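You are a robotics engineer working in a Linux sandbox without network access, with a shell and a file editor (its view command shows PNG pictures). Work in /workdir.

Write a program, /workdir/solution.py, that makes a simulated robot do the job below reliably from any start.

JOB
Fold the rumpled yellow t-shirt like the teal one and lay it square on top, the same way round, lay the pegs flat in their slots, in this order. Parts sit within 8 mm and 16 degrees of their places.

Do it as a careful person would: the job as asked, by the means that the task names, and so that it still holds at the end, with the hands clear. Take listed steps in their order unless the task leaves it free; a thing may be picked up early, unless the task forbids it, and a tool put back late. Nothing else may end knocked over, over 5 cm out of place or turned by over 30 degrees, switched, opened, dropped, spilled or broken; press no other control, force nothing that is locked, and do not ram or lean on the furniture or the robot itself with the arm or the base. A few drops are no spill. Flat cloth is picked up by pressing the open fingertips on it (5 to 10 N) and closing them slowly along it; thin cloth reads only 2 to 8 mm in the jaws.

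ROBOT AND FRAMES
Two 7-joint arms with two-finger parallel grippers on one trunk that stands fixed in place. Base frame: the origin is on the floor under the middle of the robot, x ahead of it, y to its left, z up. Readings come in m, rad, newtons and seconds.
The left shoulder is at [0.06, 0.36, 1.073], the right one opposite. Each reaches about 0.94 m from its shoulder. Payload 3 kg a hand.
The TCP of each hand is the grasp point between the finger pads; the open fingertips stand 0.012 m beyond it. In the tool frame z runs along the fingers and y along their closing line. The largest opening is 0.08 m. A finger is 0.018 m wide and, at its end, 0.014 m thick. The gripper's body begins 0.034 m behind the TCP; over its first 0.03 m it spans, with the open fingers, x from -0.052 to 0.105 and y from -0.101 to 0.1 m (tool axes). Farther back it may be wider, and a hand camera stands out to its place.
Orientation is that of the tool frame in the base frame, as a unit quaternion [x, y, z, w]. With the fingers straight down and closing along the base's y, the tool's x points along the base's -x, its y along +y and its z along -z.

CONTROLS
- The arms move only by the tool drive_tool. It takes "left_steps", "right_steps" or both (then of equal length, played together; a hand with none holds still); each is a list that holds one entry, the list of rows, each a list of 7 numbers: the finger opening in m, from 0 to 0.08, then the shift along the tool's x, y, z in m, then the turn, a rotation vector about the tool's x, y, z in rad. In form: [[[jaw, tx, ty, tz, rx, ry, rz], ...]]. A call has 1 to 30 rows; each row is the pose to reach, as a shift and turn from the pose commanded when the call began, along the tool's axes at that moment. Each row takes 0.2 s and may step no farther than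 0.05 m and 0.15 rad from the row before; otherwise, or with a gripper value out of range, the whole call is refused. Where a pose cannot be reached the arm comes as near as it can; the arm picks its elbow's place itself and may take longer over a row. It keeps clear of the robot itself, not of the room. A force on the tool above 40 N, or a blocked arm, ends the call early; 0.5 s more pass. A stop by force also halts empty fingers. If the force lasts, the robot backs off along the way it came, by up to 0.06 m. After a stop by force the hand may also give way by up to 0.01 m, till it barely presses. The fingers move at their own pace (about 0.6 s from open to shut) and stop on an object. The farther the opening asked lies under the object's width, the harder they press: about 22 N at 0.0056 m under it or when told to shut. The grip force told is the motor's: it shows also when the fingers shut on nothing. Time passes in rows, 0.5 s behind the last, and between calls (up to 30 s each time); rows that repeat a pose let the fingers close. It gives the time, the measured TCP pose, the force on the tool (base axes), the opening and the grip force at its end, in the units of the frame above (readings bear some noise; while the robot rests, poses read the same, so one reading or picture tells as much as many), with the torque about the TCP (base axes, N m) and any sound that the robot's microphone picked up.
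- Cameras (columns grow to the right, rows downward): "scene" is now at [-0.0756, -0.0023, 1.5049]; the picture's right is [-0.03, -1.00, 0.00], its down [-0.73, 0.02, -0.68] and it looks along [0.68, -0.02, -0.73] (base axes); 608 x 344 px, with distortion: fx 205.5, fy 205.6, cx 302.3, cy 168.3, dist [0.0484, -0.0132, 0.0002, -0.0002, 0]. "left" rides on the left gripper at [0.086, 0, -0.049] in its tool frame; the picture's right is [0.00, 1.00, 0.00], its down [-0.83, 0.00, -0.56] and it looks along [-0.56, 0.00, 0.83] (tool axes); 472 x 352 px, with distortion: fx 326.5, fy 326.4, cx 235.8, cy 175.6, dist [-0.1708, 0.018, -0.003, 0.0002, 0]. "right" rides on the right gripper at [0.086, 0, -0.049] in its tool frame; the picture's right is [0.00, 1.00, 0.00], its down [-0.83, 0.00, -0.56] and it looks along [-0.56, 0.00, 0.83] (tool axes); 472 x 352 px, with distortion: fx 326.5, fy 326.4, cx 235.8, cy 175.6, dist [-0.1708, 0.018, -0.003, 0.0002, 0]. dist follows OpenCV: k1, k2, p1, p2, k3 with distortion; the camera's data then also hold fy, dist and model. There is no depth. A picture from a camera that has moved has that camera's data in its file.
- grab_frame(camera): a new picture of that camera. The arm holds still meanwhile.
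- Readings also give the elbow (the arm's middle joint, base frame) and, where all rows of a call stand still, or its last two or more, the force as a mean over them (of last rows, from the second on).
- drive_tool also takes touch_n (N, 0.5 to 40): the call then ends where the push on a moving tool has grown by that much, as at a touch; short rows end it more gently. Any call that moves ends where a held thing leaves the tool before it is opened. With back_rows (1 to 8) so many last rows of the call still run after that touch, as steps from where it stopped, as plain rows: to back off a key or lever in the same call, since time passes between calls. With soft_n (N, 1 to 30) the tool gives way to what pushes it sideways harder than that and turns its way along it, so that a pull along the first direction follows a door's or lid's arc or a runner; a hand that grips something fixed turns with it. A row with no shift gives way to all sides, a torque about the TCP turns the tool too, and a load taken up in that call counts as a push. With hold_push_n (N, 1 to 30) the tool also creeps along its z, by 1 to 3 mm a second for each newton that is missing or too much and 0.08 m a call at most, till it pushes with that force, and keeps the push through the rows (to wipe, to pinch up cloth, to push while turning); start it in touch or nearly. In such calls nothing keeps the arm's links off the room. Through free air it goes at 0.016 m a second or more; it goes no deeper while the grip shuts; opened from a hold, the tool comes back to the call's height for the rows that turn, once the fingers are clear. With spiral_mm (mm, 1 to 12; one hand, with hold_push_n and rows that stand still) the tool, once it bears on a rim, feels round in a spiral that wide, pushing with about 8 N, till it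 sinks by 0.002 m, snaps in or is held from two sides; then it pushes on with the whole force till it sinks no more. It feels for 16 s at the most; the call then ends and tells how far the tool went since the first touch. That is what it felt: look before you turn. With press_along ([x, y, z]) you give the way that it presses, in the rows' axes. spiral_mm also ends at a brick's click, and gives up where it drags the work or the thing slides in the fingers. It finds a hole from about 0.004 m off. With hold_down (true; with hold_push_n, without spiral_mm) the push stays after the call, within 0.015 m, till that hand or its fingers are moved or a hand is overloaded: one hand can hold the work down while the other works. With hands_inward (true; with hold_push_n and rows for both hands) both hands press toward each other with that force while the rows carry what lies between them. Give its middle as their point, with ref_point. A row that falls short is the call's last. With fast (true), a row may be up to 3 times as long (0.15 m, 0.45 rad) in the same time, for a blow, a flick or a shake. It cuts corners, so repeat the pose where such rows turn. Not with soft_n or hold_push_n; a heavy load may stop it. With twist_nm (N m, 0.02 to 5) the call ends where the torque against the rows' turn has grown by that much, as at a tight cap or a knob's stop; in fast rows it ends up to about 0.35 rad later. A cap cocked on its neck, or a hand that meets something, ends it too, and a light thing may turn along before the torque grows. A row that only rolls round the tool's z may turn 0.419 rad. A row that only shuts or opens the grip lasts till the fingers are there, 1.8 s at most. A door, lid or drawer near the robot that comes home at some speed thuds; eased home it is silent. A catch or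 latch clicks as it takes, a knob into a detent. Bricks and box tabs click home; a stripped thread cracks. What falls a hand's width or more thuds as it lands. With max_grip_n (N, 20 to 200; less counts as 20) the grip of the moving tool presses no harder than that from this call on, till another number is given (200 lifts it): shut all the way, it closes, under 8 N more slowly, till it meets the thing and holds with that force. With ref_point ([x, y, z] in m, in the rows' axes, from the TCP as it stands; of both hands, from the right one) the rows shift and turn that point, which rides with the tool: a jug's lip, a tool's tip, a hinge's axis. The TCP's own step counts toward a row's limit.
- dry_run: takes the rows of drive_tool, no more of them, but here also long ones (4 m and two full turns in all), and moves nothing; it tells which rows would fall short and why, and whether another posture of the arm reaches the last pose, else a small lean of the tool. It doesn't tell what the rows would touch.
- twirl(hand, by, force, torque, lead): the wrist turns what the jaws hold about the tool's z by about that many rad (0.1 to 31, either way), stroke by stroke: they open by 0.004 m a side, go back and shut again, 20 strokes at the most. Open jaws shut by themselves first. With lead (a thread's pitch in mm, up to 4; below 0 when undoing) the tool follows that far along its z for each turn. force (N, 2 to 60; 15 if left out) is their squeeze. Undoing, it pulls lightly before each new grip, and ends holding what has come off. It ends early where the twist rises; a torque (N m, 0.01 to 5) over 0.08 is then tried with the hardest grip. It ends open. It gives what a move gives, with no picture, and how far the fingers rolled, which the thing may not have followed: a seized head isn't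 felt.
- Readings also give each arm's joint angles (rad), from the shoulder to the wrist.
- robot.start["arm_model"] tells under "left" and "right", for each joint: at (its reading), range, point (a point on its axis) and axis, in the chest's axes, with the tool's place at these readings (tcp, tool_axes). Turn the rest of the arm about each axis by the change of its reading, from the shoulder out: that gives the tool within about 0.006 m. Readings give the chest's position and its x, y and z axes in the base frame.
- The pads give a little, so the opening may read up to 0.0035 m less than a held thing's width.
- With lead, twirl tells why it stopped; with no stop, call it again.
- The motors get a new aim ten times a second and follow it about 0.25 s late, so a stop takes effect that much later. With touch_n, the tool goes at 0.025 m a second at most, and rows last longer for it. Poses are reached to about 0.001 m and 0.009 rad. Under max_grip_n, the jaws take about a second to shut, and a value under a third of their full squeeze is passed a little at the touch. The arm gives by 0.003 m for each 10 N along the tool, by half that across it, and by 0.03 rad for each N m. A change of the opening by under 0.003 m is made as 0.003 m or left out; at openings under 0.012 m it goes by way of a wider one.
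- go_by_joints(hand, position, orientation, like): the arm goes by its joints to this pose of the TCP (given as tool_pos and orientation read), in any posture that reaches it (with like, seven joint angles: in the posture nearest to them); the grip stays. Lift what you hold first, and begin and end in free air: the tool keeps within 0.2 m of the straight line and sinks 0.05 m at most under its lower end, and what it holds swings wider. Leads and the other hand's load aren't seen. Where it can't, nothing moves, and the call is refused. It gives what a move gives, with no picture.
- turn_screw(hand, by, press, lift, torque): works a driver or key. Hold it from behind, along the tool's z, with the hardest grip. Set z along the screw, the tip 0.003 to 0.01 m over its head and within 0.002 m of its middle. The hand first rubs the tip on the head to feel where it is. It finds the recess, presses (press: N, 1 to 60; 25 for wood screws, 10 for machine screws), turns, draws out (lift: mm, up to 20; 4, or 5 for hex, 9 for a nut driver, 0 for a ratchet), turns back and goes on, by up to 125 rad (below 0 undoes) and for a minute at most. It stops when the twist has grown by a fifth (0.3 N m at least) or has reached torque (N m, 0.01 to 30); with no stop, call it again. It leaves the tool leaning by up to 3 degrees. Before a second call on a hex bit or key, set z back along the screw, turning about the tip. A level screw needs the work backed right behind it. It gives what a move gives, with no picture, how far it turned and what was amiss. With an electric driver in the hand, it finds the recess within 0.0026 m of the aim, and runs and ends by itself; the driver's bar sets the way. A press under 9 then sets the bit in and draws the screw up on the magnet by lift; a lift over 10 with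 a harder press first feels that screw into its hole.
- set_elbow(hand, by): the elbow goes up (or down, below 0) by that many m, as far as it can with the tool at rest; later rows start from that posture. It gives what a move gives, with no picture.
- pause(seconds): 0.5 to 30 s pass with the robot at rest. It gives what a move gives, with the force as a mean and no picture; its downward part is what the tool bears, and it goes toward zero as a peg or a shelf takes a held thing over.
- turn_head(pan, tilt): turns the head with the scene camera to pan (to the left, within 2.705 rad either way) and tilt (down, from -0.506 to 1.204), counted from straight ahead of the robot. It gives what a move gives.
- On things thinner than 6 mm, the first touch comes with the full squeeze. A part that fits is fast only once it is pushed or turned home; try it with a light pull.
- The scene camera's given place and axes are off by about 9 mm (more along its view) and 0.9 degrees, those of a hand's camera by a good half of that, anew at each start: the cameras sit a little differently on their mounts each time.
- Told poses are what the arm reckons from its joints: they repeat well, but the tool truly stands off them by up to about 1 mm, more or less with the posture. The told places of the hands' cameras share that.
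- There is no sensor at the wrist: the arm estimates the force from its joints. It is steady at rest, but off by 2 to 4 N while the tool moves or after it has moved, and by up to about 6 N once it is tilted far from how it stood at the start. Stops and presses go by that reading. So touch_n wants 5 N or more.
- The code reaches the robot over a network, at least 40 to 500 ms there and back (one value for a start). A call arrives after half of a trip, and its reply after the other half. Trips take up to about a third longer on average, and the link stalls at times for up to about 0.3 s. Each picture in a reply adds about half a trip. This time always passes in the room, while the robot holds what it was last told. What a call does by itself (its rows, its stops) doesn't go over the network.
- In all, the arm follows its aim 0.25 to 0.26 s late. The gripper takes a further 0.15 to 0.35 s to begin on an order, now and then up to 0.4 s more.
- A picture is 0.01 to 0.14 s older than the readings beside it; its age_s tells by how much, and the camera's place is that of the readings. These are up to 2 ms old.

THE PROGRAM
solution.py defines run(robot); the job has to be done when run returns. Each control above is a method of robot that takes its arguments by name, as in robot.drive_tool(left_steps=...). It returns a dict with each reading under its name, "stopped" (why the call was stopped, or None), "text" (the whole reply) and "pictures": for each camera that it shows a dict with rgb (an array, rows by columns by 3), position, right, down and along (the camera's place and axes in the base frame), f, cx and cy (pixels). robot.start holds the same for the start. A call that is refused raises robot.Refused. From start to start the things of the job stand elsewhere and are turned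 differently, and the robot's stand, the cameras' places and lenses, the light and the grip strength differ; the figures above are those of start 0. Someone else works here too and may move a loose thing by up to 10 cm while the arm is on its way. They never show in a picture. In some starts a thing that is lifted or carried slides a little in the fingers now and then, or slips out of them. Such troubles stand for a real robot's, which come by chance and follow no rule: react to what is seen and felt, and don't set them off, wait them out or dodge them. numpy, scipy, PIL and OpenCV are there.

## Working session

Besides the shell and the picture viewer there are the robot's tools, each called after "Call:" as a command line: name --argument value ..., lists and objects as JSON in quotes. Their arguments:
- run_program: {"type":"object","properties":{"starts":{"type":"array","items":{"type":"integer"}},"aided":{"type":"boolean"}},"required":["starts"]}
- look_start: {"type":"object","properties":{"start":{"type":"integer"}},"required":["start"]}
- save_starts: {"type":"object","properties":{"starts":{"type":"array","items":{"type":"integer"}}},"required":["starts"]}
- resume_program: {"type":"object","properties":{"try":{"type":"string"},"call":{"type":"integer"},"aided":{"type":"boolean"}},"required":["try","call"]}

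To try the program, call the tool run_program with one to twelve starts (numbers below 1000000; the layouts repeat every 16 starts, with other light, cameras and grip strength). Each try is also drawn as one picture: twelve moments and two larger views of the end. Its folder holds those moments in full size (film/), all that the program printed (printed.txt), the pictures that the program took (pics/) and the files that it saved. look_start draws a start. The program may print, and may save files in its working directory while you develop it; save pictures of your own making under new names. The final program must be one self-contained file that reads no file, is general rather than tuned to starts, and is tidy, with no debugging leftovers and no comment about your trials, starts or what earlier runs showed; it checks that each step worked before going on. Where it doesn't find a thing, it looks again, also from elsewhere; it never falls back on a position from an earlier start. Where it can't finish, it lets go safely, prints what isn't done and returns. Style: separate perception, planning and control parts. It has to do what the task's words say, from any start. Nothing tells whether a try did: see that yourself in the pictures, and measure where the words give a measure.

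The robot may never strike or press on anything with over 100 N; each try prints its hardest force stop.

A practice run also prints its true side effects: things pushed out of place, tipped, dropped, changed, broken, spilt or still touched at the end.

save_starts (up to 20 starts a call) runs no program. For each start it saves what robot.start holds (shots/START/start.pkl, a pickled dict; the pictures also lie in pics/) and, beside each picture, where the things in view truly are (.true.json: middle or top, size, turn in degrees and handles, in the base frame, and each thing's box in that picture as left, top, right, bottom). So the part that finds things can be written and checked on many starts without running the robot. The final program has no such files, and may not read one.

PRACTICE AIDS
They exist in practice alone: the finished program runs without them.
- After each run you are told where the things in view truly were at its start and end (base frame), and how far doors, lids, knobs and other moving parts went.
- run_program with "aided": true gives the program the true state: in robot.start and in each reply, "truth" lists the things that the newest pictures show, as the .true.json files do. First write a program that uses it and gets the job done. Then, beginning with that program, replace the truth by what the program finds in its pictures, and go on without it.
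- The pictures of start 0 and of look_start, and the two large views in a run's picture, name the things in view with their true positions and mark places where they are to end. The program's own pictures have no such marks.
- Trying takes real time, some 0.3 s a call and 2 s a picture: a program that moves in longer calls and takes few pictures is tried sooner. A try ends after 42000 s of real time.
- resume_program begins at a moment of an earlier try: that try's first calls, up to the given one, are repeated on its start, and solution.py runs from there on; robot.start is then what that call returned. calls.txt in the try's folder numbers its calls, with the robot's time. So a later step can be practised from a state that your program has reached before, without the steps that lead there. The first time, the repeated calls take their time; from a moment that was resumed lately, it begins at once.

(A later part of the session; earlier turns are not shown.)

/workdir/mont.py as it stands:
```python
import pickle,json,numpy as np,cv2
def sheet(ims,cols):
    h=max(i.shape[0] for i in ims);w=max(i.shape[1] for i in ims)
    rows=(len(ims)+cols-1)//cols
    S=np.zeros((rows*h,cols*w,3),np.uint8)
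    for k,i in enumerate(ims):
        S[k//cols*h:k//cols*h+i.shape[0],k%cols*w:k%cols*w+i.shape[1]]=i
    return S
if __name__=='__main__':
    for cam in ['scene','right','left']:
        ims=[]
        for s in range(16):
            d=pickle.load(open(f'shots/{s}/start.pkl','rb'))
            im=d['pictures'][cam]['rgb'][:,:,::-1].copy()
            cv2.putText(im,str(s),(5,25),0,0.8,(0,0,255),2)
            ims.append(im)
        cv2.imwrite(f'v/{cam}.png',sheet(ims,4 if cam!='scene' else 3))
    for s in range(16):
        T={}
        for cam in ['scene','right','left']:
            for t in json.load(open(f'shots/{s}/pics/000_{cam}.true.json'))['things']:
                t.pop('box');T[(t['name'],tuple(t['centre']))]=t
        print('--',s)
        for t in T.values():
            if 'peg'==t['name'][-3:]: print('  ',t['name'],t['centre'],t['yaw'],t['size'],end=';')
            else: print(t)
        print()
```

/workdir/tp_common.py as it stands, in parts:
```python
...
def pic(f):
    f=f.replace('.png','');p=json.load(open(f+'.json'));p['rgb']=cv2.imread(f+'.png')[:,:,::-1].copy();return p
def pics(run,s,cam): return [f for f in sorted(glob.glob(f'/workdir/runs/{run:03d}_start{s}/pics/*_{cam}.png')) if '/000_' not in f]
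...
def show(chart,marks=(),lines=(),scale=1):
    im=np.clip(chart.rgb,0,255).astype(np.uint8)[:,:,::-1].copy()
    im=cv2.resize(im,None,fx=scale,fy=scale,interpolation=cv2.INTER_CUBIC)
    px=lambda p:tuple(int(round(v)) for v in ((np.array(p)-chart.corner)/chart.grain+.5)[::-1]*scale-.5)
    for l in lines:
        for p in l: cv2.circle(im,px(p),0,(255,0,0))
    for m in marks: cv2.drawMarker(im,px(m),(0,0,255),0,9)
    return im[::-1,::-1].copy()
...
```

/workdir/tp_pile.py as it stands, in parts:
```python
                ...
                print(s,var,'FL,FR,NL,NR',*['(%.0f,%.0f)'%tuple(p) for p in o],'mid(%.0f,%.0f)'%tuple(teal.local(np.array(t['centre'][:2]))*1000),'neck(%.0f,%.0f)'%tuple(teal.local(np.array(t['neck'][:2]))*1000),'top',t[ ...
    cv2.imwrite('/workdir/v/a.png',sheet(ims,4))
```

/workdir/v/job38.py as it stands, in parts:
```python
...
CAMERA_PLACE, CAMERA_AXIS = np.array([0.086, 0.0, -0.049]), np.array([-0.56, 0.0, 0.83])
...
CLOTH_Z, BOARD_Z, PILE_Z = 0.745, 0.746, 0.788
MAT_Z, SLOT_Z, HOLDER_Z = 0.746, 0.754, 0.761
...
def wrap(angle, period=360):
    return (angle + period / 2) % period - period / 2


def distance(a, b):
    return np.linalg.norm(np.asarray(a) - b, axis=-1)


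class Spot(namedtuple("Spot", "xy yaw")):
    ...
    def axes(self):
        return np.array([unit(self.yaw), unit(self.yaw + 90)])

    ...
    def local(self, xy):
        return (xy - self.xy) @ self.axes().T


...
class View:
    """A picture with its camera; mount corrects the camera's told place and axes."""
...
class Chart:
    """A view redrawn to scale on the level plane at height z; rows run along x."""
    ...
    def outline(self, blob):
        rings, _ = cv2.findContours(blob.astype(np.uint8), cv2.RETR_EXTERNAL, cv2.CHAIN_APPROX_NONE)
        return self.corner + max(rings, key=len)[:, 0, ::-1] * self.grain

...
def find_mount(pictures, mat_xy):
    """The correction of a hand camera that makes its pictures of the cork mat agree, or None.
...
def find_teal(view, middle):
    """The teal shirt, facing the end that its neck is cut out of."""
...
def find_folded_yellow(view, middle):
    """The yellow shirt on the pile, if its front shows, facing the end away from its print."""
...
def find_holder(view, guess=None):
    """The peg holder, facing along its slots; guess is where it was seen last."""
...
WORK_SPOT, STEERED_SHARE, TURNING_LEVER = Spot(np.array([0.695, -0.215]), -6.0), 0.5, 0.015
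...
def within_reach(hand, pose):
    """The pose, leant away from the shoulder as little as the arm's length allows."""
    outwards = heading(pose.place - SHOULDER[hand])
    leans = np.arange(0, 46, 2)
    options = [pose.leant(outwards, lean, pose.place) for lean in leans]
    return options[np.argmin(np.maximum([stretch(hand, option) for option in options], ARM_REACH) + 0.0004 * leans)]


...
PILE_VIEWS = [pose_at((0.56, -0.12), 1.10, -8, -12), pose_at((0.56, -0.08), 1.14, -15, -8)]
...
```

Call:
run_program --starts '[104,105,106,107,108,109,110,111,112,113,114,115]'

```text
start 104: the program ran to its end; ended at 330 s after 186 calls; force stops 0; side effects: none; picture: runs/038_start104/film.png
truly, at the start (base frame, m): yellow t-shirt middle [0.821, -0.126, 0.772], its own corners (two of the hem, then the upper outer ends) [[0.742, -0.13, 0.741], [0.814, -0.122, 0.741], [0.87, -0.225, 0.741], [0.766, -0.049, 0.741]], the middle of its top edge [0.905, -0.149, 0.745], 21% lying open; peg holder middle [0.863, 0.295, 0.753], turned -90.0 degrees; red peg middle [0.746, 0.361, 0.754], turned -6.0 degrees; red peg middle [0.746, 0.295, 0.754], turned -176.0 degrees; red peg middle [0.746, 0.229, 0.754], turned 5.0 degrees; red peg middle [0.643, 0.335, 0.754], turned 169.0 degrees; red peg middle [0.643, 0.255, 0.754], turned -14.0 degrees; cork mat middle [0.758, 0.295, 0.743], turned -90.0 degrees
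truly, at the end (base frame, m): yellow t-shirt middle [0.748, -0.492, 0.801], its own corners (two of the hem, then the upper outer ends) [[0.837, -0.463, 0.789], [0.804, -0.517, 0.797], [0.778, -0.459, 0.788], [0.76, -0.5, 0.802]], the middle of its top edge [0.868, -0.528, 0.788], 30% lying open; peg holder middle [0.861, 0.295, 0.753], turned -90.0 degrees; red peg middle [0.86, 0.364, 0.762], turned 0.0 degrees; red peg middle [0.86, 0.296, 0.762], turned 180.0 degrees; red peg middle [0.861, 0.227, 0.762], turned 0.0 degrees; red peg middle [0.861, 0.333, 0.762], turned -174.0 degrees; red peg middle [0.862, 0.262, 0.762], turned 0.0 degrees; cork mat middle [0.758, 0.295, 0.743], turned -90.0 degrees; folded teal t-shirt middle [0.758, -0.492, 0.777], turned -102.0 degrees; folded red t-shirt middle [0.756, -0.492, 0.756], turned -105.0 degrees; white laundry board middle [0.756, -0.488, 0.743], turned -103.0 degrees; hall door lever middle [0.588, -0.834, 1.021], turned to -0.0 degrees (shut 0.0, open 40.0)
truly, parts that move: hall door lever turns from 0 (shut) to 40 (open) degrees: -0 at the start, -0 to -0 on the way, -0 at the end

start 105: the program ran to its end; ended at 409 s after 185 calls; force stops 0; side effects: none; picture: runs/038_start105/film.png
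truly, at the start (base frame, m): yellow t-shirt middle [0.821, -0.126, 0.772], its own corners (two of the hem, then the upper outer ends) [[0.742, -0.13, 0.741], [0.814, -0.122, 0.741], [0.87, -0.225, 0.741], [0.766, -0.049, 0.741]], the middle of its top edge [0.905, -0.149, 0.745], 21% lying open; peg holder middle [0.857, 0.292, 0.753], turned -96.0 degrees; red peg middle [0.748, 0.37, 0.754], turned -12.0 degrees; red peg middle [0.741, 0.305, 0.754], turned 178.0 degrees; red peg middle [0.733, 0.239, 0.754], turned -1.0 degrees; red peg middle [0.642, 0.356, 0.754], turned 163.0 degrees; red peg middle [0.634, 0.276, 0.754], turned -20.0 degrees
truly, at the end (base frame, m): yellow t-shirt middle [0.768, -0.488, 0.8], its own corners (two of the hem, then the upper outer ends) [[0.847, -0.482, 0.79], [0.825, -0.528, 0.795], [0.794, -0.465, 0.788], [0.787, -0.513, 0.799]], the middle of its top edge [0.883, -0.529, 0.789], 30% lying open; peg holder middle [0.855, 0.292, 0.753], turned -96.0 degrees; red peg middle [0.861, 0.361, 0.762], turned -5.0 degrees; red peg middle [0.855, 0.297, 0.762], turned 179.0 degrees; red peg middle [0.847, 0.224, 0.762], turned -6.0 degrees; red peg middle [0.859, 0.327, 0.762], turned 174.0 degrees; red peg middle [0.851, 0.259, 0.762], turned -6.0 degrees; cork mat middle [0.752, 0.303, 0.743], turned -96.0 degrees; folded teal t-shirt middle [0.777, -0.494, 0.777], turned -104.0 degrees; folded red t-shirt middle [0.776, -0.491, 0.756], turned -107.0 degrees; white laundry board middle [0.775, -0.489, 0.743], turned -106.0 degrees; hall door lever middle [0.588, -0.834, 1.021], turned to -0.0 degrees (shut 0.0, open 40.0)
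truly, parts that move: hall door lever turns from 0 (shut) to 40 (open) degrees: -0 at the start, -0 to -0 on the way, -0 at the end

start 106: the program ran to its end; ended at 344 s after 185 calls; force stops 0; side effects: none; picture: runs/038_start106/film.png
truly, at the start (base frame, m): yellow t-shirt middle [0.821, -0.126, 0.772], its own corners (two of the hem, then the upper outer ends) [[0.742, -0.13, 0.741], [0.814, -0.122, 0.741], [0.87, -0.224, 0.741], [0.766, -0.049, 0.741]], the middle of its top edge [0.905, -0.148, 0.745], 21% lying open; peg holder middle [0.861, 0.27, 0.753], turned -95.0 degrees; red peg middle [0.751, 0.347, 0.754], turned -11.0 degrees; red peg middle [0.745, 0.281, 0.754], turned 179.0 degrees; red peg middle [0.739, 0.215, 0.754], turned 0.0 degrees; red peg middle [0.646, 0.331, 0.754], turned 164.0 degrees; red peg middle [0.638, 0.251, 0.754], turned -19.0 degrees
truly, at the end (base frame, m): yellow t-shirt middle [0.758, -0.503, 0.801], its own corners (two of the hem, then the upper outer ends) [[0.828, -0.48, 0.79], [0.819, -0.54, 0.793], [0.786, -0.47, 0.788], [0.782, -0.508, 0.794]], the middle of its top edge [0.881, -0.505, 0.787], 31% lying open; peg holder middle [0.86, 0.27, 0.753], turned -95.0 degrees; red peg middle [0.865, 0.338, 0.762], turned -5.0 degrees; red peg middle [0.859, 0.272, 0.762], turned 175.0 degrees; red peg middle [0.855, 0.203, 0.762], turned -5.0 degrees; red peg middle [0.862, 0.308, 0.762], turned -179.0 degrees; red peg middle [0.858, 0.24, 0.762], turned -9.0 degrees; cork mat middle [0.757, 0.28, 0.743], turned -95.0 degrees; folded teal t-shirt middle [0.764, -0.507, 0.777], turned -89.0 degrees; folded red t-shirt middle [0.763, -0.504, 0.756], turned -92.0 degrees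; white laundry board middle [0.762, -0.504, 0.743], turned -90.0 degrees; hall door lever middle [0.589, -0.834, 1.021], turned to -0.0 degrees (shut 0.0, open 40.0)
truly, parts that move: hall door lever turns from 0 (shut) to 40 (open) degrees: -0 at the start, -0 to -0 on the way, -0 at the end

start 107: the program ran to its end; ended at 345 s after 186 calls; force stops 0; side effects: none; picture: runs/038_start107/film.png
truly, at the start (base frame, m): yellow t-shirt middle [0.821, -0.126, 0.772], its own corners (two of the hem, then the upper outer ends) [[0.742, -0.13, 0.741], [0.814, -0.122, 0.741], [0.87, -0.224, 0.741], [0.766, -0.049, 0.741]], the middle of its top edge [0.905, -0.148, 0.745], 21% lying open; peg holder middle [0.863, 0.304, 0.753], turned -96.0 degrees; red peg middle [0.754, 0.383, 0.754], turned -12.0 degrees; red peg middle [0.747, 0.317, 0.754], turned 178.0 degrees; red peg middle [0.739, 0.252, 0.754], turned -1.0 degrees; red peg middle [0.649, 0.368, 0.754], turned 163.0 degrees; red peg middle [0.64, 0.289, 0.754], turned -20.0 degrees
truly, at the end (base frame, m): yellow t-shirt middle [0.754, -0.468, 0.801], its own corners (two of the hem, then the upper outer ends) [[0.809, -0.429, 0.792], [0.829, -0.48, 0.802], [0.771, -0.423, 0.788], [0.779, -0.476, 0.801]], the middle of its top edge [0.877, -0.447, 0.783], 31% lying open; peg holder middle [0.861, 0.303, 0.753], turned -96.0 degrees; red peg middle [0.867, 0.372, 0.762], turned -6.0 degrees; red peg middle [0.86, 0.304, 0.762], turned 173.0 degrees; red peg middle [0.853, 0.235, 0.762], turned -6.0 degrees; red peg middle [0.863, 0.338, 0.762], turned 174.0 degrees; red peg middle [0.856, 0.27, 0.762], turned -5.0 degrees; cork mat middle [0.758, 0.316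, 0.743], turned -96.0 degrees; folded teal t-shirt middle [0.759, -0.465, 0.777], turned -76.0 degrees; folded red t-shirt middle [0.758, -0.455, 0.756], turned -78.0 degrees; white laundry board middle [0.756, -0.462, 0.743], turned -77.0 degrees; hall door lever middle [0.589, -0.834, 1.021], turned to -0.0 degrees (shut 0.0, open 40.0)
truly, parts that move: hall door lever turns from 0 (shut) to 40 (open) degrees: -0 at the start, -0 to -0 on the way, -0 at the end

start 108: the program ran to its end; ended at 333 s after 185 calls; force stops 0; side effects: none; picture: runs/038_start108/film.png
truly, at the start (base frame, m): yellow t-shirt middle [0.821, -0.126, 0.772], its own corners (two of the hem, then the upper outer ends) [[0.742, -0.13, 0.741], [0.814, -0.122, 0.741], [0.87, -0.225, 0.741], [0.766, -0.049, 0.741]], the middle of its top edge [0.905, -0.149, 0.745], 21% lying open; peg holder middle [0.863, 0.295, 0.753], turned -90.0 degrees; red peg middle [0.746, 0.361, 0.754], turned -6.0 degrees; red peg middle [0.746, 0.295, 0.754], turned -176.0 degrees; red peg middle [0.746, 0.229, 0.754], turned 5.0 degrees; red peg middle [0.643, 0.335, 0.754], turned 169.0 degrees; red peg middle [0.643, 0.255, 0.754], turned -14.0 degrees
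truly, at the end (base frame, m): yellow t-shirt middle [0.793, -0.479, 0.801], its own corners (two of the hem, then the upper outer ends) [[0.874, -0.45, 0.789], [0.866, -0.516, 0.792], [0.826, -0.448, 0.788], [0.813, -0.474, 0.792]], the middle of its top edge [0.913, -0.492, 0.786], 30% lying open; peg holder middle [0.861, 0.294, 0.753], turned -90.0 degrees; red peg middle [0.86, 0.363, 0.762], turned 1.0 degrees; red peg middle [0.86, 0.298, 0.762], turned -175.0 degrees; red peg middle [0.861, 0.225, 0.762], turned 0.0 degrees; red peg middle [0.861, 0.329, 0.762], turned 178.0 degrees; red peg middle [0.86, 0.26, 0.762], turned 1.0 degrees; cork mat middle [0.758, 0.295, 0.743], turned -90.0 degrees; folded teal t-shirt middle [0.797, -0.486, 0.777], turned -93.0 degrees; folded red t-shirt middle [0.795, -0.486, 0.756], turned -96.0 degrees; white laundry board middle [0.794, -0.482, 0.743], turned -95.0 degrees; hall door lever middle [0.588, -0.834, 1.021], turned to -0.0 degrees (shut 0.0, open 40.0)
truly, parts that move: hall door lever turns from 0 (shut) to 40 (open) degrees: -0 at the start, -0 to -0 on the way, -0 at the end

start 109: the program ran to its end; ended at 334 s after 191 calls; force stops 0; side effects: none; picture: runs/038_start109/film.png
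truly, at the start (base frame, m): yellow t-shirt middle [0.821, -0.126, 0.772], its own corners (two of the hem, then the upper outer ends) [[0.742, -0.13, 0.741], [0.814, -0.122, 0.741], [0.87, -0.224, 0.741], [0.766, -0.049, 0.741]], the middle of its top edge [0.905, -0.148, 0.745], 21% lying open; peg holder middle [0.863, 0.295, 0.753], turned -90.0 degrees; red peg middle [0.746, 0.361, 0.754], turned -6.0 degrees; red peg middle [0.746, 0.295, 0.754], turned -176.0 degrees; red peg middle [0.746, 0.229, 0.754], turned 5.0 degrees; red peg middle [0.643, 0.335, 0.754], turned 169.0 degrees; red peg middle [0.643, 0.255, 0.754], turned -14.0 degrees
truly, at the end (base frame, m): yellow t-shirt middle [0.733, -0.497, 0.802], its own corners (two of the hem, then the upper outer ends) [[0.803, -0.463, 0.789], [0.796, -0.528, 0.8], [0.758, -0.477, 0.789], [0.765, -0.49, 0.796]], the middle of its top edge [0.856, -0.51, 0.789], 32% lying open; peg holder middle [0.859, 0.294, 0.753], turned -90.0 degrees; red peg middle [0.858, 0.364, 0.762], turned 1.0 degrees; red peg middle [0.858, 0.296, 0.762], turned 180.0 degrees; red peg middle [0.858, 0.226, 0.762], turned 0.0 degrees; red peg middle [0.858, 0.333, 0.762], turned -176.0 degrees; red peg middle [0.858, 0.261, 0.762], turned 1.0 degrees; cork mat middle [0.758, 0.295, 0.743], turned -90.0 degrees; folded teal t-shirt middle [0.743, -0.498, 0.777], turned -92.0 degrees; folded red t-shirt middle [0.742, -0.496, 0.756], turned -94.0 degrees; white laundry board middle [0.74, -0.494, 0.743], turned -93.0 degrees; hall door lever middle [0.589, -0.834, 1.021], turned to -0.0 degrees (shut 0.0, open 40.0)
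truly, parts that move: hall door lever turns from 0 (shut) to 40 (open) degrees: -0 at the start, -0 to -0 on the way, -0 at the end

start 110: the program ran to its end; ended at 338 s after 185 calls; force stops 0; side effects: none; picture: runs/038_start110/film.png
truly, at the start (base frame, m): yellow t-shirt middle [0.821, -0.126, 0.772], its own corners (two of the hem, then the upper outer ends) [[0.742, -0.13, 0.741], [0.814, -0.122, 0.741], [0.87, -0.224, 0.741], [0.766, -0.049, 0.741]], the middle of its top edge [0.905, -0.148, 0.745], 21% lying open; peg holder middle [0.863, 0.295, 0.753], turned -90.0 degrees; red peg middle [0.746, 0.361, 0.754], turned -6.0 degrees; red peg middle [0.746, 0.295, 0.754], turned -176.0 degrees; red peg middle [0.746, 0.229, 0.754], turned 5.0 degrees; red peg middle [0.643, 0.335, 0.754], turned 169.0 degrees; red peg middle [0.643, 0.255, 0.754], turned -14.0 degrees
truly, at the end (base frame, m): yellow t-shirt middle [0.755, -0.453, 0.8], its own corners (two of the hem, then the upper outer ends) [[0.824, -0.413, 0.79], [0.82, -0.493, 0.8], [0.782, -0.41, 0.789], [0.779, -0.469, 0.801]], the middle of its top edge [0.88, -0.468, 0.789], 30% lying open; peg holder middle [0.86, 0.295, 0.753], turned -91.0 degrees; red peg middle [0.86, 0.367, 0.762], turned -5.0 degrees; red peg middle [0.858, 0.298, 0.762], turned -179.0 degrees; red peg middle [0.86, 0.228, 0.762], turned 0.0 degrees; red peg middle [0.859, 0.333, 0.762], turned -175.0 degrees; red peg middle [0.859, 0.265, 0.762], turned -6.0 degrees; cork mat middle [0.758, 0.295, 0.743], turned -90.0 degrees; folded teal t-shirt middle [0.763, -0.453, 0.777], turned -88.0 degrees; folded red t-shirt middle [0.761, -0.45, 0.756], turned -91.0 degrees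; white laundry board middle [0.76, -0.45, 0.743], turned -89.0 degrees; hall door lever middle [0.589, -0.834, 1.021], turned to -0.0 degrees (shut 0.0, open 40.0)
truly, parts that move: hall door lever turns from 0 (shut) to 40 (open) degrees: -0 at the start, -0 to -0 on the way, -0 at the end

start 111: the program ran to its end; ended at 410 s after 194 calls; force stops 0; side effects: none; picture: runs/038_start111/film.png
truly, at the start (base frame, m): yellow t-shirt middle [0.821, -0.126, 0.772], its own corners (two of the hem, then the upper outer ends) [[0.742, -0.13, 0.741], [0.814, -0.122, 0.741], [0.87, -0.224, 0.741], [0.766, -0.049, 0.741]], the middle of its top edge [0.905, -0.148, 0.745], 21% lying open; peg holder middle [0.863, 0.295, 0.753], turned -90.0 degrees; red peg middle [0.746, 0.361, 0.754], turned -6.0 degrees; red peg middle [0.746, 0.295, 0.754], turned -176.0 degrees; red peg middle [0.746, 0.229, 0.754], turned 5.0 degrees; red peg middle [0.643, 0.335, 0.754], turned 169.0 degrees; red peg middle [0.643, 0.255, 0.754], turned -14.0 degrees
truly, at the end (base frame, m): yellow t-shirt middle [0.727, -0.504, 0.8], its own corners (two of the hem, then the upper outer ends) [[0.82, -0.486, 0.789], [0.779, -0.553, 0.8], [0.757, -0.474, 0.789], [0.741, -0.525, 0.798]], the middle of its top edge [0.845, -0.541, 0.789], 31% lying open; peg holder middle [0.86, 0.295, 0.753], turned -91.0 degrees; red peg middle [0.86, 0.365, 0.762], turned -1.0 degrees; red peg middle [0.859, 0.295, 0.762], turned 179.0 degrees; red peg middle [0.858, 0.226, 0.762], turned 0.0 degrees; red peg middle [0.859, 0.329, 0.762], turned 178.0 degrees; red peg middle [0.858, 0.261, 0.762], turned 0.0 degrees; cork mat middle [0.758, 0.295, 0.743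], turned -90.0 degrees; folded teal t-shirt middle [0.736, -0.506, 0.777], turned -105.0 degrees; folded red t-shirt middle [0.734, -0.503, 0.756], turned -107.0 degrees; white laundry board middle [0.734, -0.502, 0.743], turned -106.0 degrees; hall door lever middle [0.589, -0.834, 1.021], turned to -0.0 degrees (shut 0.0, open 40.0)
truly, parts that move: hall door lever turns from 0 (shut) to 40 (open) degrees: -0 at the start, -0 to -0 on the way, -0 at the end

start 112: the program ran to its end; ended at 329 s after 185 calls; force stops 0; side effects: none; picture: runs/038_start112/film.png
truly, at the start (base frame, m): yellow t-shirt middle [0.821, -0.126, 0.772], its own corners (two of the hem, then the upper outer ends) [[0.742, -0.13, 0.741], [0.814, -0.122, 0.741], [0.87, -0.225, 0.741], [0.766, -0.049, 0.741]], the middle of its top edge [0.905, -0.149, 0.745], 21% lying open; peg holder middle [0.862, 0.3, 0.753], turned -92.0 degrees; red peg middle [0.747, 0.37, 0.754], turned -8.0 degrees; red peg middle [0.745, 0.304, 0.754], turned -178.0 degrees; red peg middle [0.743, 0.238, 0.754], turned 3.0 degrees; red peg middle [0.643, 0.347, 0.754], turned 167.0 degrees; red peg middle [0.64, 0.267, 0.754], turned -16.0 degrees; cork mat middle [0.757, 0.303, 0.743], turned -92.0 degrees
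truly, at the end (base frame, m): yellow t-shirt middle [0.771, -0.501, 0.801], its own corners (two of the hem, then the upper outer ends) [[0.835, -0.464, 0.8], [0.849, -0.546, 0.8], [0.806, -0.478, 0.789], [0.785, -0.492, 0.801]], the middle of its top edge [0.894, -0.511, 0.787], 31% lying open; peg holder middle [0.86, 0.299, 0.753], turned -92.0 degrees; red peg middle [0.862, 0.371, 0.762], turned -8.0 degrees; red peg middle [0.859, 0.303, 0.762], turned -177.0 degrees; red peg middle [0.857, 0.231, 0.762], turned -2.0 degrees; red peg middle [0.86, 0.337, 0.762], turned -178.0 degrees; red peg middle [0.859, 0.267, 0.762], turned -2.0 degrees; cork mat middle [0.757, 0.303, 0.743], turned -92.0 degrees; folded teal t-shirt middle [0.778, -0.508, 0.777], turned -92.0 degrees; folded red t-shirt middle [0.776, -0.506, 0.756], turned -94.0 degrees; white laundry board middle [0.775, -0.504, 0.743], turned -93.0 degrees; hall door lever middle [0.588, -0.834, 1.021], turned to -0.0 degrees (shut 0.0, open 40.0)
truly, parts that move: hall door lever turns from 0 (shut) to 40 (open) degrees: -0 at the start, -0 to -0 on the way, -0 at the end

start 113: the program ran to its end; ended at 379 s after 185 calls; force stops 0; side effects: none; picture: runs/038_start113/film.png
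truly, at the start (base frame, m): yellow t-shirt middle [0.821, -0.126, 0.772], its own corners (two of the hem, then the upper outer ends) [[0.742, -0.13, 0.741], [0.814, -0.122, 0.741], [0.87, -0.224, 0.741], [0.766, -0.049, 0.741]], the middle of its top edge [0.905, -0.148, 0.745], 21% lying open; peg holder middle [0.864, 0.285, 0.753], turned -90.0 degrees; red peg middle [0.748, 0.352, 0.754], turned -6.0 degrees; red peg middle [0.747, 0.286, 0.754], turned -176.0 degrees; red peg middle [0.747, 0.22, 0.754], turned 5.0 degrees; red peg middle [0.644, 0.327, 0.754], turned 169.0 degrees; red peg middle [0.644, 0.247, 0.754], turned -14.0 degrees; folded teal t-shirt middle [0.757, -0.46, 0.777], turned -71.0 degrees; folded red t-shirt middle [0.755, -0.454, 0.756], turned -74.0 degrees; cork mat middle [0.759, 0.286, 0.743], turned -90.0 degrees; white laundry board middle [0.753, -0.458, 0.743], turned -72.0 degrees
truly, at the end (base frame, m): yellow t-shirt middle [0.748, -0.455, 0.801], its own corners (two of the hem, then the upper outer ends) [[0.805, -0.4, 0.789], [0.82, -0.462, 0.796], [0.763, -0.415, 0.788], [0.766, -0.443, 0.792]], the middle of its top edge [0.866, -0.422, 0.79], 30% lying open; peg holder middle [0.862, 0.284, 0.753], turned -91.0 degrees; red peg middle [0.862, 0.353, 0.762], turned 0.0 degrees; red peg middle [0.862, 0.285, 0.762], turned 180.0 degrees; red peg middle [0.861, 0.216, 0.762], turned -1.0 degrees; red peg middle [0.863, 0.322, 0.762], turned -175.0 degrees; red peg middle [0.86, 0.252, 0.762], turned 0.0 degrees; cork mat middle [0.759, 0.286, 0.743], turned -90.0 degrees; folded teal t-shirt middle [0.752, -0.453, 0.777], turned -71.0 degrees; folded red t-shirt middle [0.75, -0.446, 0.756], turned -74.0 degrees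; white laundry board middle [0.748, -0.45, 0.743], turned -73.0 degrees; hall door lever middle [0.589, -0.834, 1.021], turned to -0.0 degrees (shut 0.0, open 40.0)
truly, parts that move: hall door lever turns from 0 (shut) to 40 (open) degrees: -0 at the start, -0 to -0 on the way, -0 at the end

start 114: the program ran to its end; ended at 336 s after 185 calls; force stops 0; side effects: none; picture: runs/038_start114/film.png
truly, at the start (base frame, m): yellow t-shirt middle [0.821, -0.126, 0.772], its own corners (two of the hem, then the upper outer ends) [[0.742, -0.13, 0.741], [0.814, -0.122, 0.741], [0.87, -0.225, 0.741], [0.766, -0.049, 0.741]], the middle of its top edge [0.905, -0.149, 0.745], 21% lying open; peg holder middle [0.863, 0.295, 0.753], turned -90.0 degrees; red peg middle [0.746, 0.361, 0.754], turned -6.0 degrees; red peg middle [0.746, 0.295, 0.754], turned -176.0 degrees; red peg middle [0.746, 0.229, 0.754], turned 5.0 degrees; red peg middle [0.643, 0.335, 0.754], turned 169.0 degrees; red peg middle [0.643, 0.255, 0.754], turned -14.0 degrees; cork mat middle [0.758, 0.295, 0.743], turned -90.0 degrees
truly, at the end (base frame, m): yellow t-shirt middle [0.723, -0.505, 0.801], its own corners (two of the hem, then the upper outer ends) [[0.797, -0.462, 0.789], [0.785, -0.515, 0.793], [0.754, -0.464, 0.788], [0.749, -0.512, 0.796]], the middle of its top edge [0.846, -0.514, 0.787], 30% lying open; peg holder middle [0.861, 0.295, 0.753], turned -90.0 degrees; red peg middle [0.859, 0.363, 0.762], turned 1.0 degrees; red peg middle [0.86, 0.296, 0.762], turned -179.0 degrees; red peg middle [0.861, 0.226, 0.762], turned 0.0 degrees; red peg middle [0.86, 0.332, 0.762], turned -173.0 degrees; red peg middle [0.86, 0.261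, 0.762], turned 2.0 degrees; cork mat middle [0.758, 0.295, 0.743], turned -90.0 degrees; folded teal t-shirt middle [0.73, -0.503, 0.777], turned -89.0 degrees; folded red t-shirt middle [0.728, -0.5, 0.756], turned -92.0 degrees; white laundry board middle [0.727, -0.5, 0.743], turned -90.0 degrees; hall door lever middle [0.588, -0.834, 1.021], turned to -0.0 degrees (shut 0.0, open 40.0)
truly, parts that move: hall door lever turns from 0 (shut) to 40 (open) degrees: -0 at the start, -0 to -0 on the way, -0 at the end

start 115: the program ran to its end; ended at 345 s after 185 calls; force stops 0; side effects: none; picture: runs/038_start115/film.png
truly, at the start (base frame, m): yellow t-shirt middle [0.821, -0.126, 0.772], its own corners (two of the hem, then the upper outer ends) [[0.742, -0.13, 0.741], [0.814, -0.122, 0.741], [0.87, -0.225, 0.741], [0.766, -0.049, 0.741]], the middle of its top edge [0.905, -0.149, 0.745], 21% lying open; peg holder middle [0.863, 0.295, 0.753], turned -90.0 degrees; red peg middle [0.746, 0.361, 0.754], turned -6.0 degrees; red peg middle [0.746, 0.295, 0.754], turned -176.0 degrees; red peg middle [0.746, 0.229, 0.754], turned 5.0 degrees; red peg middle [0.643, 0.335, 0.754], turned 169.0 degrees; red peg middle [0.643, 0.255, 0.754], turned -14.0 degrees
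truly, at the end (base frame, m): yellow t-shirt middle [0.724, -0.429, 0.802], its own corners (two of the hem, then the upper outer ends) [[0.807, -0.382, 0.789], [0.79, -0.435, 0.798], [0.746, -0.386, 0.788], [0.741, -0.437, 0.796]], the middle of its top edge [0.848, -0.429, 0.789], 30% lying open; peg holder middle [0.861, 0.295, 0.753], turned -90.0 degrees; red peg middle [0.861, 0.363, 0.762], turned 1.0 degrees; red peg middle [0.86, 0.299, 0.762], turned -176.0 degrees; red peg middle [0.859, 0.227, 0.762], turned 1.0 degrees; red peg middle [0.86, 0.33, 0.762], turned -180.0 degrees; red peg middle [0.86, 0.262, 0.762], turned 0.0 degrees; cork mat middle [0.758, 0.295, 0.743], turned -90.0 degrees; folded teal t-shirt middle [0.731, -0.429, 0.777], turned -87.0 degrees; folded red t-shirt middle [0.731, -0.424, 0.756], turned -89.0 degrees; white laundry board middle [0.728, -0.425, 0.743], turned -88.0 degrees; hall door lever middle [0.588, -0.834, 1.021], turned to -0.0 degrees (shut 0.0, open 40.0)
truly, parts that move: hall door lever turns from 0 (shut) to 40 (open) degrees: -0 at the start, -0 to -0 on the way, -0 at the end
```

```bash
cd /workdir; for s in $(seq 104 115); do echo "$s: $(cat runs/038_start$s/printed.txt | head -3)"; done; ls runs/038_start104 runs/038_start104/film; ls runs/038_start104/pics | grep png | tr '\n' ' '; cat tp_common.py
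```

```text
104: 
105: 
106: 
107: 
108: 
109: 
110: 
111: 
112: 
113: 
114: 
115: 
runs/038_start104:
calls.txt
film
film.png
pics
printed.txt
solution.py

runs/038_start104/film:
00_0s.png
01_18s.png
02_36s.png
03_64s.png
04_84s.png
05_111s.png
06_135s.png
07_162s.png
08_202s.png
09_251s.png
10_293s.png
11_330s.png
000_left.png 000_right.png 000_scene.png 003_left.png 006_left.png 008_left.png 011_left.png 013_left.png 016_left.png 020_left.png 022_right.png 035_left.png 049_left.png 051_right.png 058_right.png 065_right.png 069_left.png 071_left.png 090_left.png 093_right.png 101_right.png 107_right.png 110_left.png 113_left.png 121_left.png 128_left.png 130_left.png 132_left.png 134_left.png 143_left.png 150_left.png 152_left.png 154_left.png 156_left.png 165_left.png 171_left.png 174_left.png 176_left.png 178_left.png 186_left.png 193_left.png 195_left.png 197_left.png 199_left.png 208_left.png 214_left.png 216_left.png 219_left.png import sys,glob,json,re,time,cv2,numpy as np
sys.path.insert(0,'/workdir')
from job import *
from mont import sheet
def pic(f):
    f=f.replace('.png','');p=json.load(open(f+'.json'));p['rgb']=cv2.imread(f+'.png')[:,:,::-1].copy();return p
def pics(run,s,cam): return [f for f in sorted(glob.glob(f'/workdir/runs/{run:03d}_start{s}/pics/*_{cam}.png')) if '/000_' not in f]
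def truth(s):
    out={}
    for f in glob.glob(f'/workdir/shots/{s%16}/pics/*.true.json'):
        for t in json.load(open(f))['things']: out[(t['name'],tuple(t['centre']))]=t
    return list(out.values())
def show(chart,marks=(),lines=(),scale=1):
    im=np.clip(chart.rgb,0,255).astype(np.uint8)[:,:,::-1].copy()
    im=cv2.resize(im,None,fx=scale,fy=scale,interpolation=cv2.INTER_CUBIC)
    px=lambda p:tuple(int(round(v)) for v in ((np.array(p)-chart.corner)/chart.grain+.5)[::-1]*scale-.5)
    for l in lines:
        for p in l: cv2.circle(im,px(p),0,(255,0,0))
    for m in marks: cv2.drawMarker(im,px(m),(0,0,255),0,9)
    return im[::-1,::-1].copy()
np.set_printoptions(precision=4,suppress=True,linewidth=200)
```

View /workdir/runs/038_start111/film.png

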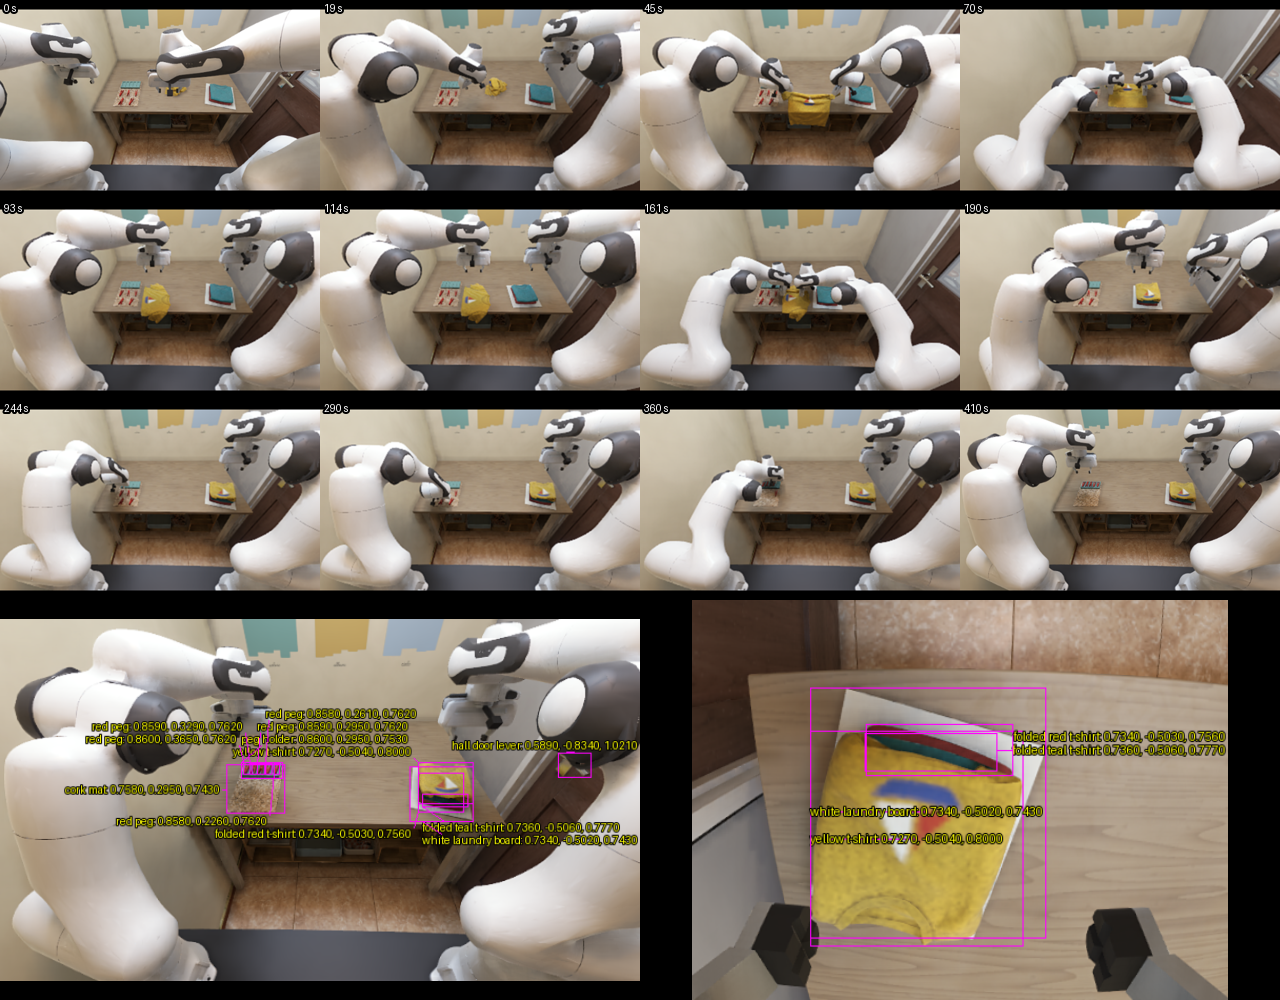

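```bash
cd /workdir; cat > tp_final.py <<'E'
# usage: tp_final.py run starts... -> v/a.png packets with the teal outline, v/b.png holders
from tp_common import *
run=int(sys.argv[1]);ims=[];hs=[]
P=within_reach('left',PILE_VIEWS[0]);cam=P.place+P.axes@CAMERA_PLACE
for s in map(int,sys.argv[2:]):
    F=pics(run,s,'left');L=[pic(f) for f in F]
    holder=find_holder(View(L[0]));m=find_mount(L[1:5],holder.at(-.15))
    if m is None: m=np.zeros(6);print('no mount')
    at=[p for p in L if distance(p['position'],cam)<.01]
    teal=find_teal(View(at[0],m),WORK_SPOT.xy);v=View(at[-1],m);y=find_folded_yellow(v,teal.spot.xy)
    c=Chart(v,PILE_Z+.015,teal.spot.xy,.17,.001)
    im=show(c,[],[teal.outline[::3]]);cv2.putText(im,str(s),(5,20),0,.7,(0,0,255),2);ims.append(im)
    if y:
        e=[np.percentile(teal.spot.local(t.outline),[2,98],axis=0)*1000 for t in(y,teal)]
        print(s,'edge gaps near,right,far,left',(e[0]-e[1]).ravel().round(),'size',np.diff(e[0],axis=0).round(),np.diff(e[1],axis=0).round(),'turn %.1f'%wrap(y.spot.yaw-teal.spot.yaw))
    v=View(L[-3],m);h=find_holder(v);im=show(Chart(v,SLOT_Z+.012,h.xy,.11,.00065));cv2.putText(im,str(s),(5,20),0,.7,(0,0,255),2);hs.append(im)
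cv2.imwrite('/workdir/v/a.png',sheet(ims,4));cv2.imwrite('/workdir/v/b.png',sheet(hs,4))
E
python3 tp_final.py 38 $(seq 104 115)
python3 - <<'E'
import numpy as np
D={104:((.861,.295,-90),[(.86,.364,0),(.86,.296,180),(.861,.227,0),(.861,.333,-174),(.862,.262,0)]),
105:((.855,.292,-96),[(.861,.361,-5),(.855,.297,179),(.847,.224,-6),(.859,.327,174),(.851,.259,-6)]),
106:((.86,.27,-95),[(.865,.338,-5),(.859,.272,175),(.855,.203,-5),(.862,.308,-179),(.858,.24,-9)]),
107:((.861,.303,-96),[(.867,.372,-6),(.86,.304,173),(.853,.235,-6),(.863,.338,174),(.856,.27,-5)]),
108:((.861,.294,-90),[(.86,.363,1),(.86,.298,-175),(.861,.225,0),(.861,.329,178),(.86,.26,1)]),
109:((.859,.294,-90),[(.858,.364,1),(.858,.296,180),(.858,.226,0),(.858,.333,-176),(.858,.261,1)]),
110:((.86,.295,-91),[(.86,.367,-5),(.858,.298,-179),(.86,.228,0),(.859,.333,-175),(.859,.265,-6)]),
111:((.86,.295,-91),[(.86,.365,-1),(.859,.295,179),(.858,.226,0),(.859,.329,178),(.858,.261,0)]),
112:((.86,.299,-92),[(.862,.371,-8),(.859,.303,-177),(.857,.231,-2),(.86,.337,-178),(.859,.267,-2)]),
113:((.862,.284,-91),[(.862,.353,0),(.862,.285,180),(.861,.216,-1),(.863,.322,-175),(.86,.252,0)]),
114:((.861,.295,-90),[(.859,.363,1),(.86,.296,-179),(.861,.226,0),(.86,.332,-173),(.86,.261,2)]),
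115:((.861,.295,-90),[(.861,.363,1),(.86,.299,-176),(.859,.227,1),(.86,.33,-180),(.86,.262,0)])}
for s,((x,y,a),P) in D.items():
    u=np.array([-np.sin(np.radians(a+90)),np.cos(np.radians(a+90))]);S=np.array([x,y])+np.outer(np.arange(-2,3)*.034,u)
    print(s,'peg off mm %.1f'%max(np.linalg.norm(S-p[:2],axis=1).min()*1000 for p in P),'deg',max(abs((p[2]-a-90+90)%180-90) for p in P))
E
```

```text
104 edge gaps near,right,far,left [ -3. -10.   9.   9.] size [[230. 199.]] [[217. 179.]] turn -0.4
105 edge gaps near,right,far,left [-2. -9.  3. 20.] size [[221. 206.]] [[216. 178.]] turn -1.2
106 edge gaps near,right,far,left [ 1. -6.  3. 16.] size [[218. 201.]] [[217. 180.]] turn -0.4
107 edge gaps near,right,far,left [  3. -10.   3.   9.] size [[217. 199.]] [[218. 180.]] turn -2.5
108 edge gaps near,right,far,left [ 3. -5.  2. 21.] size [[216. 205.]] [[217. 179.]] turn 1.7
109 edge gaps near,right,far,left [  0. -13.   8.  17.] size [[224. 210.]] [[216. 179.]] turn 1.1
110 edge gaps near,right,far,left [-4. -9. 16. 11.] size [[236. 200.]] [[217. 180.]] turn -3.9
111 edge gaps near,right,far,left [-2. -8. 14. 12.] size [[234. 200.]] [[217. 179.]] turn -0.1
112 edge gaps near,right,far,left [-6. -8.  7. 21.] size [[229. 207.]] [[216. 178.]] turn -2.6
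113 edge gaps near,right,far,left [  4. -10.   8.   9.] size [[220. 199.]] [[217. 179.]] turn 1.5
114 edge gaps near,right,far,left [ -0. -13.  15.   6.] size [[234. 200.]] [[218. 181.]] turn 0.7
115 edge gaps near,right,far,left [-0. -7.  8.  9.] size [[224. 194.]] [[216. 178.]] turn 1.2
104 peg off mm 4.0 deg 6
105 peg off mm 5.0 deg 5
106 peg off mm 4.2 deg 6
107 peg off mm 2.0 deg 1
108 peg off mm 4.1 deg 5
109 peg off mm 5.1 deg 4
110 peg off mm 4.3 deg 6
111 peg off mm 2.3 deg 1
112 peg off mm 4.2 deg 6
113 peg off mm 4.0 deg 6
114 peg off mm 3.2 deg 7
115 peg off mm 4.1 deg 4
```

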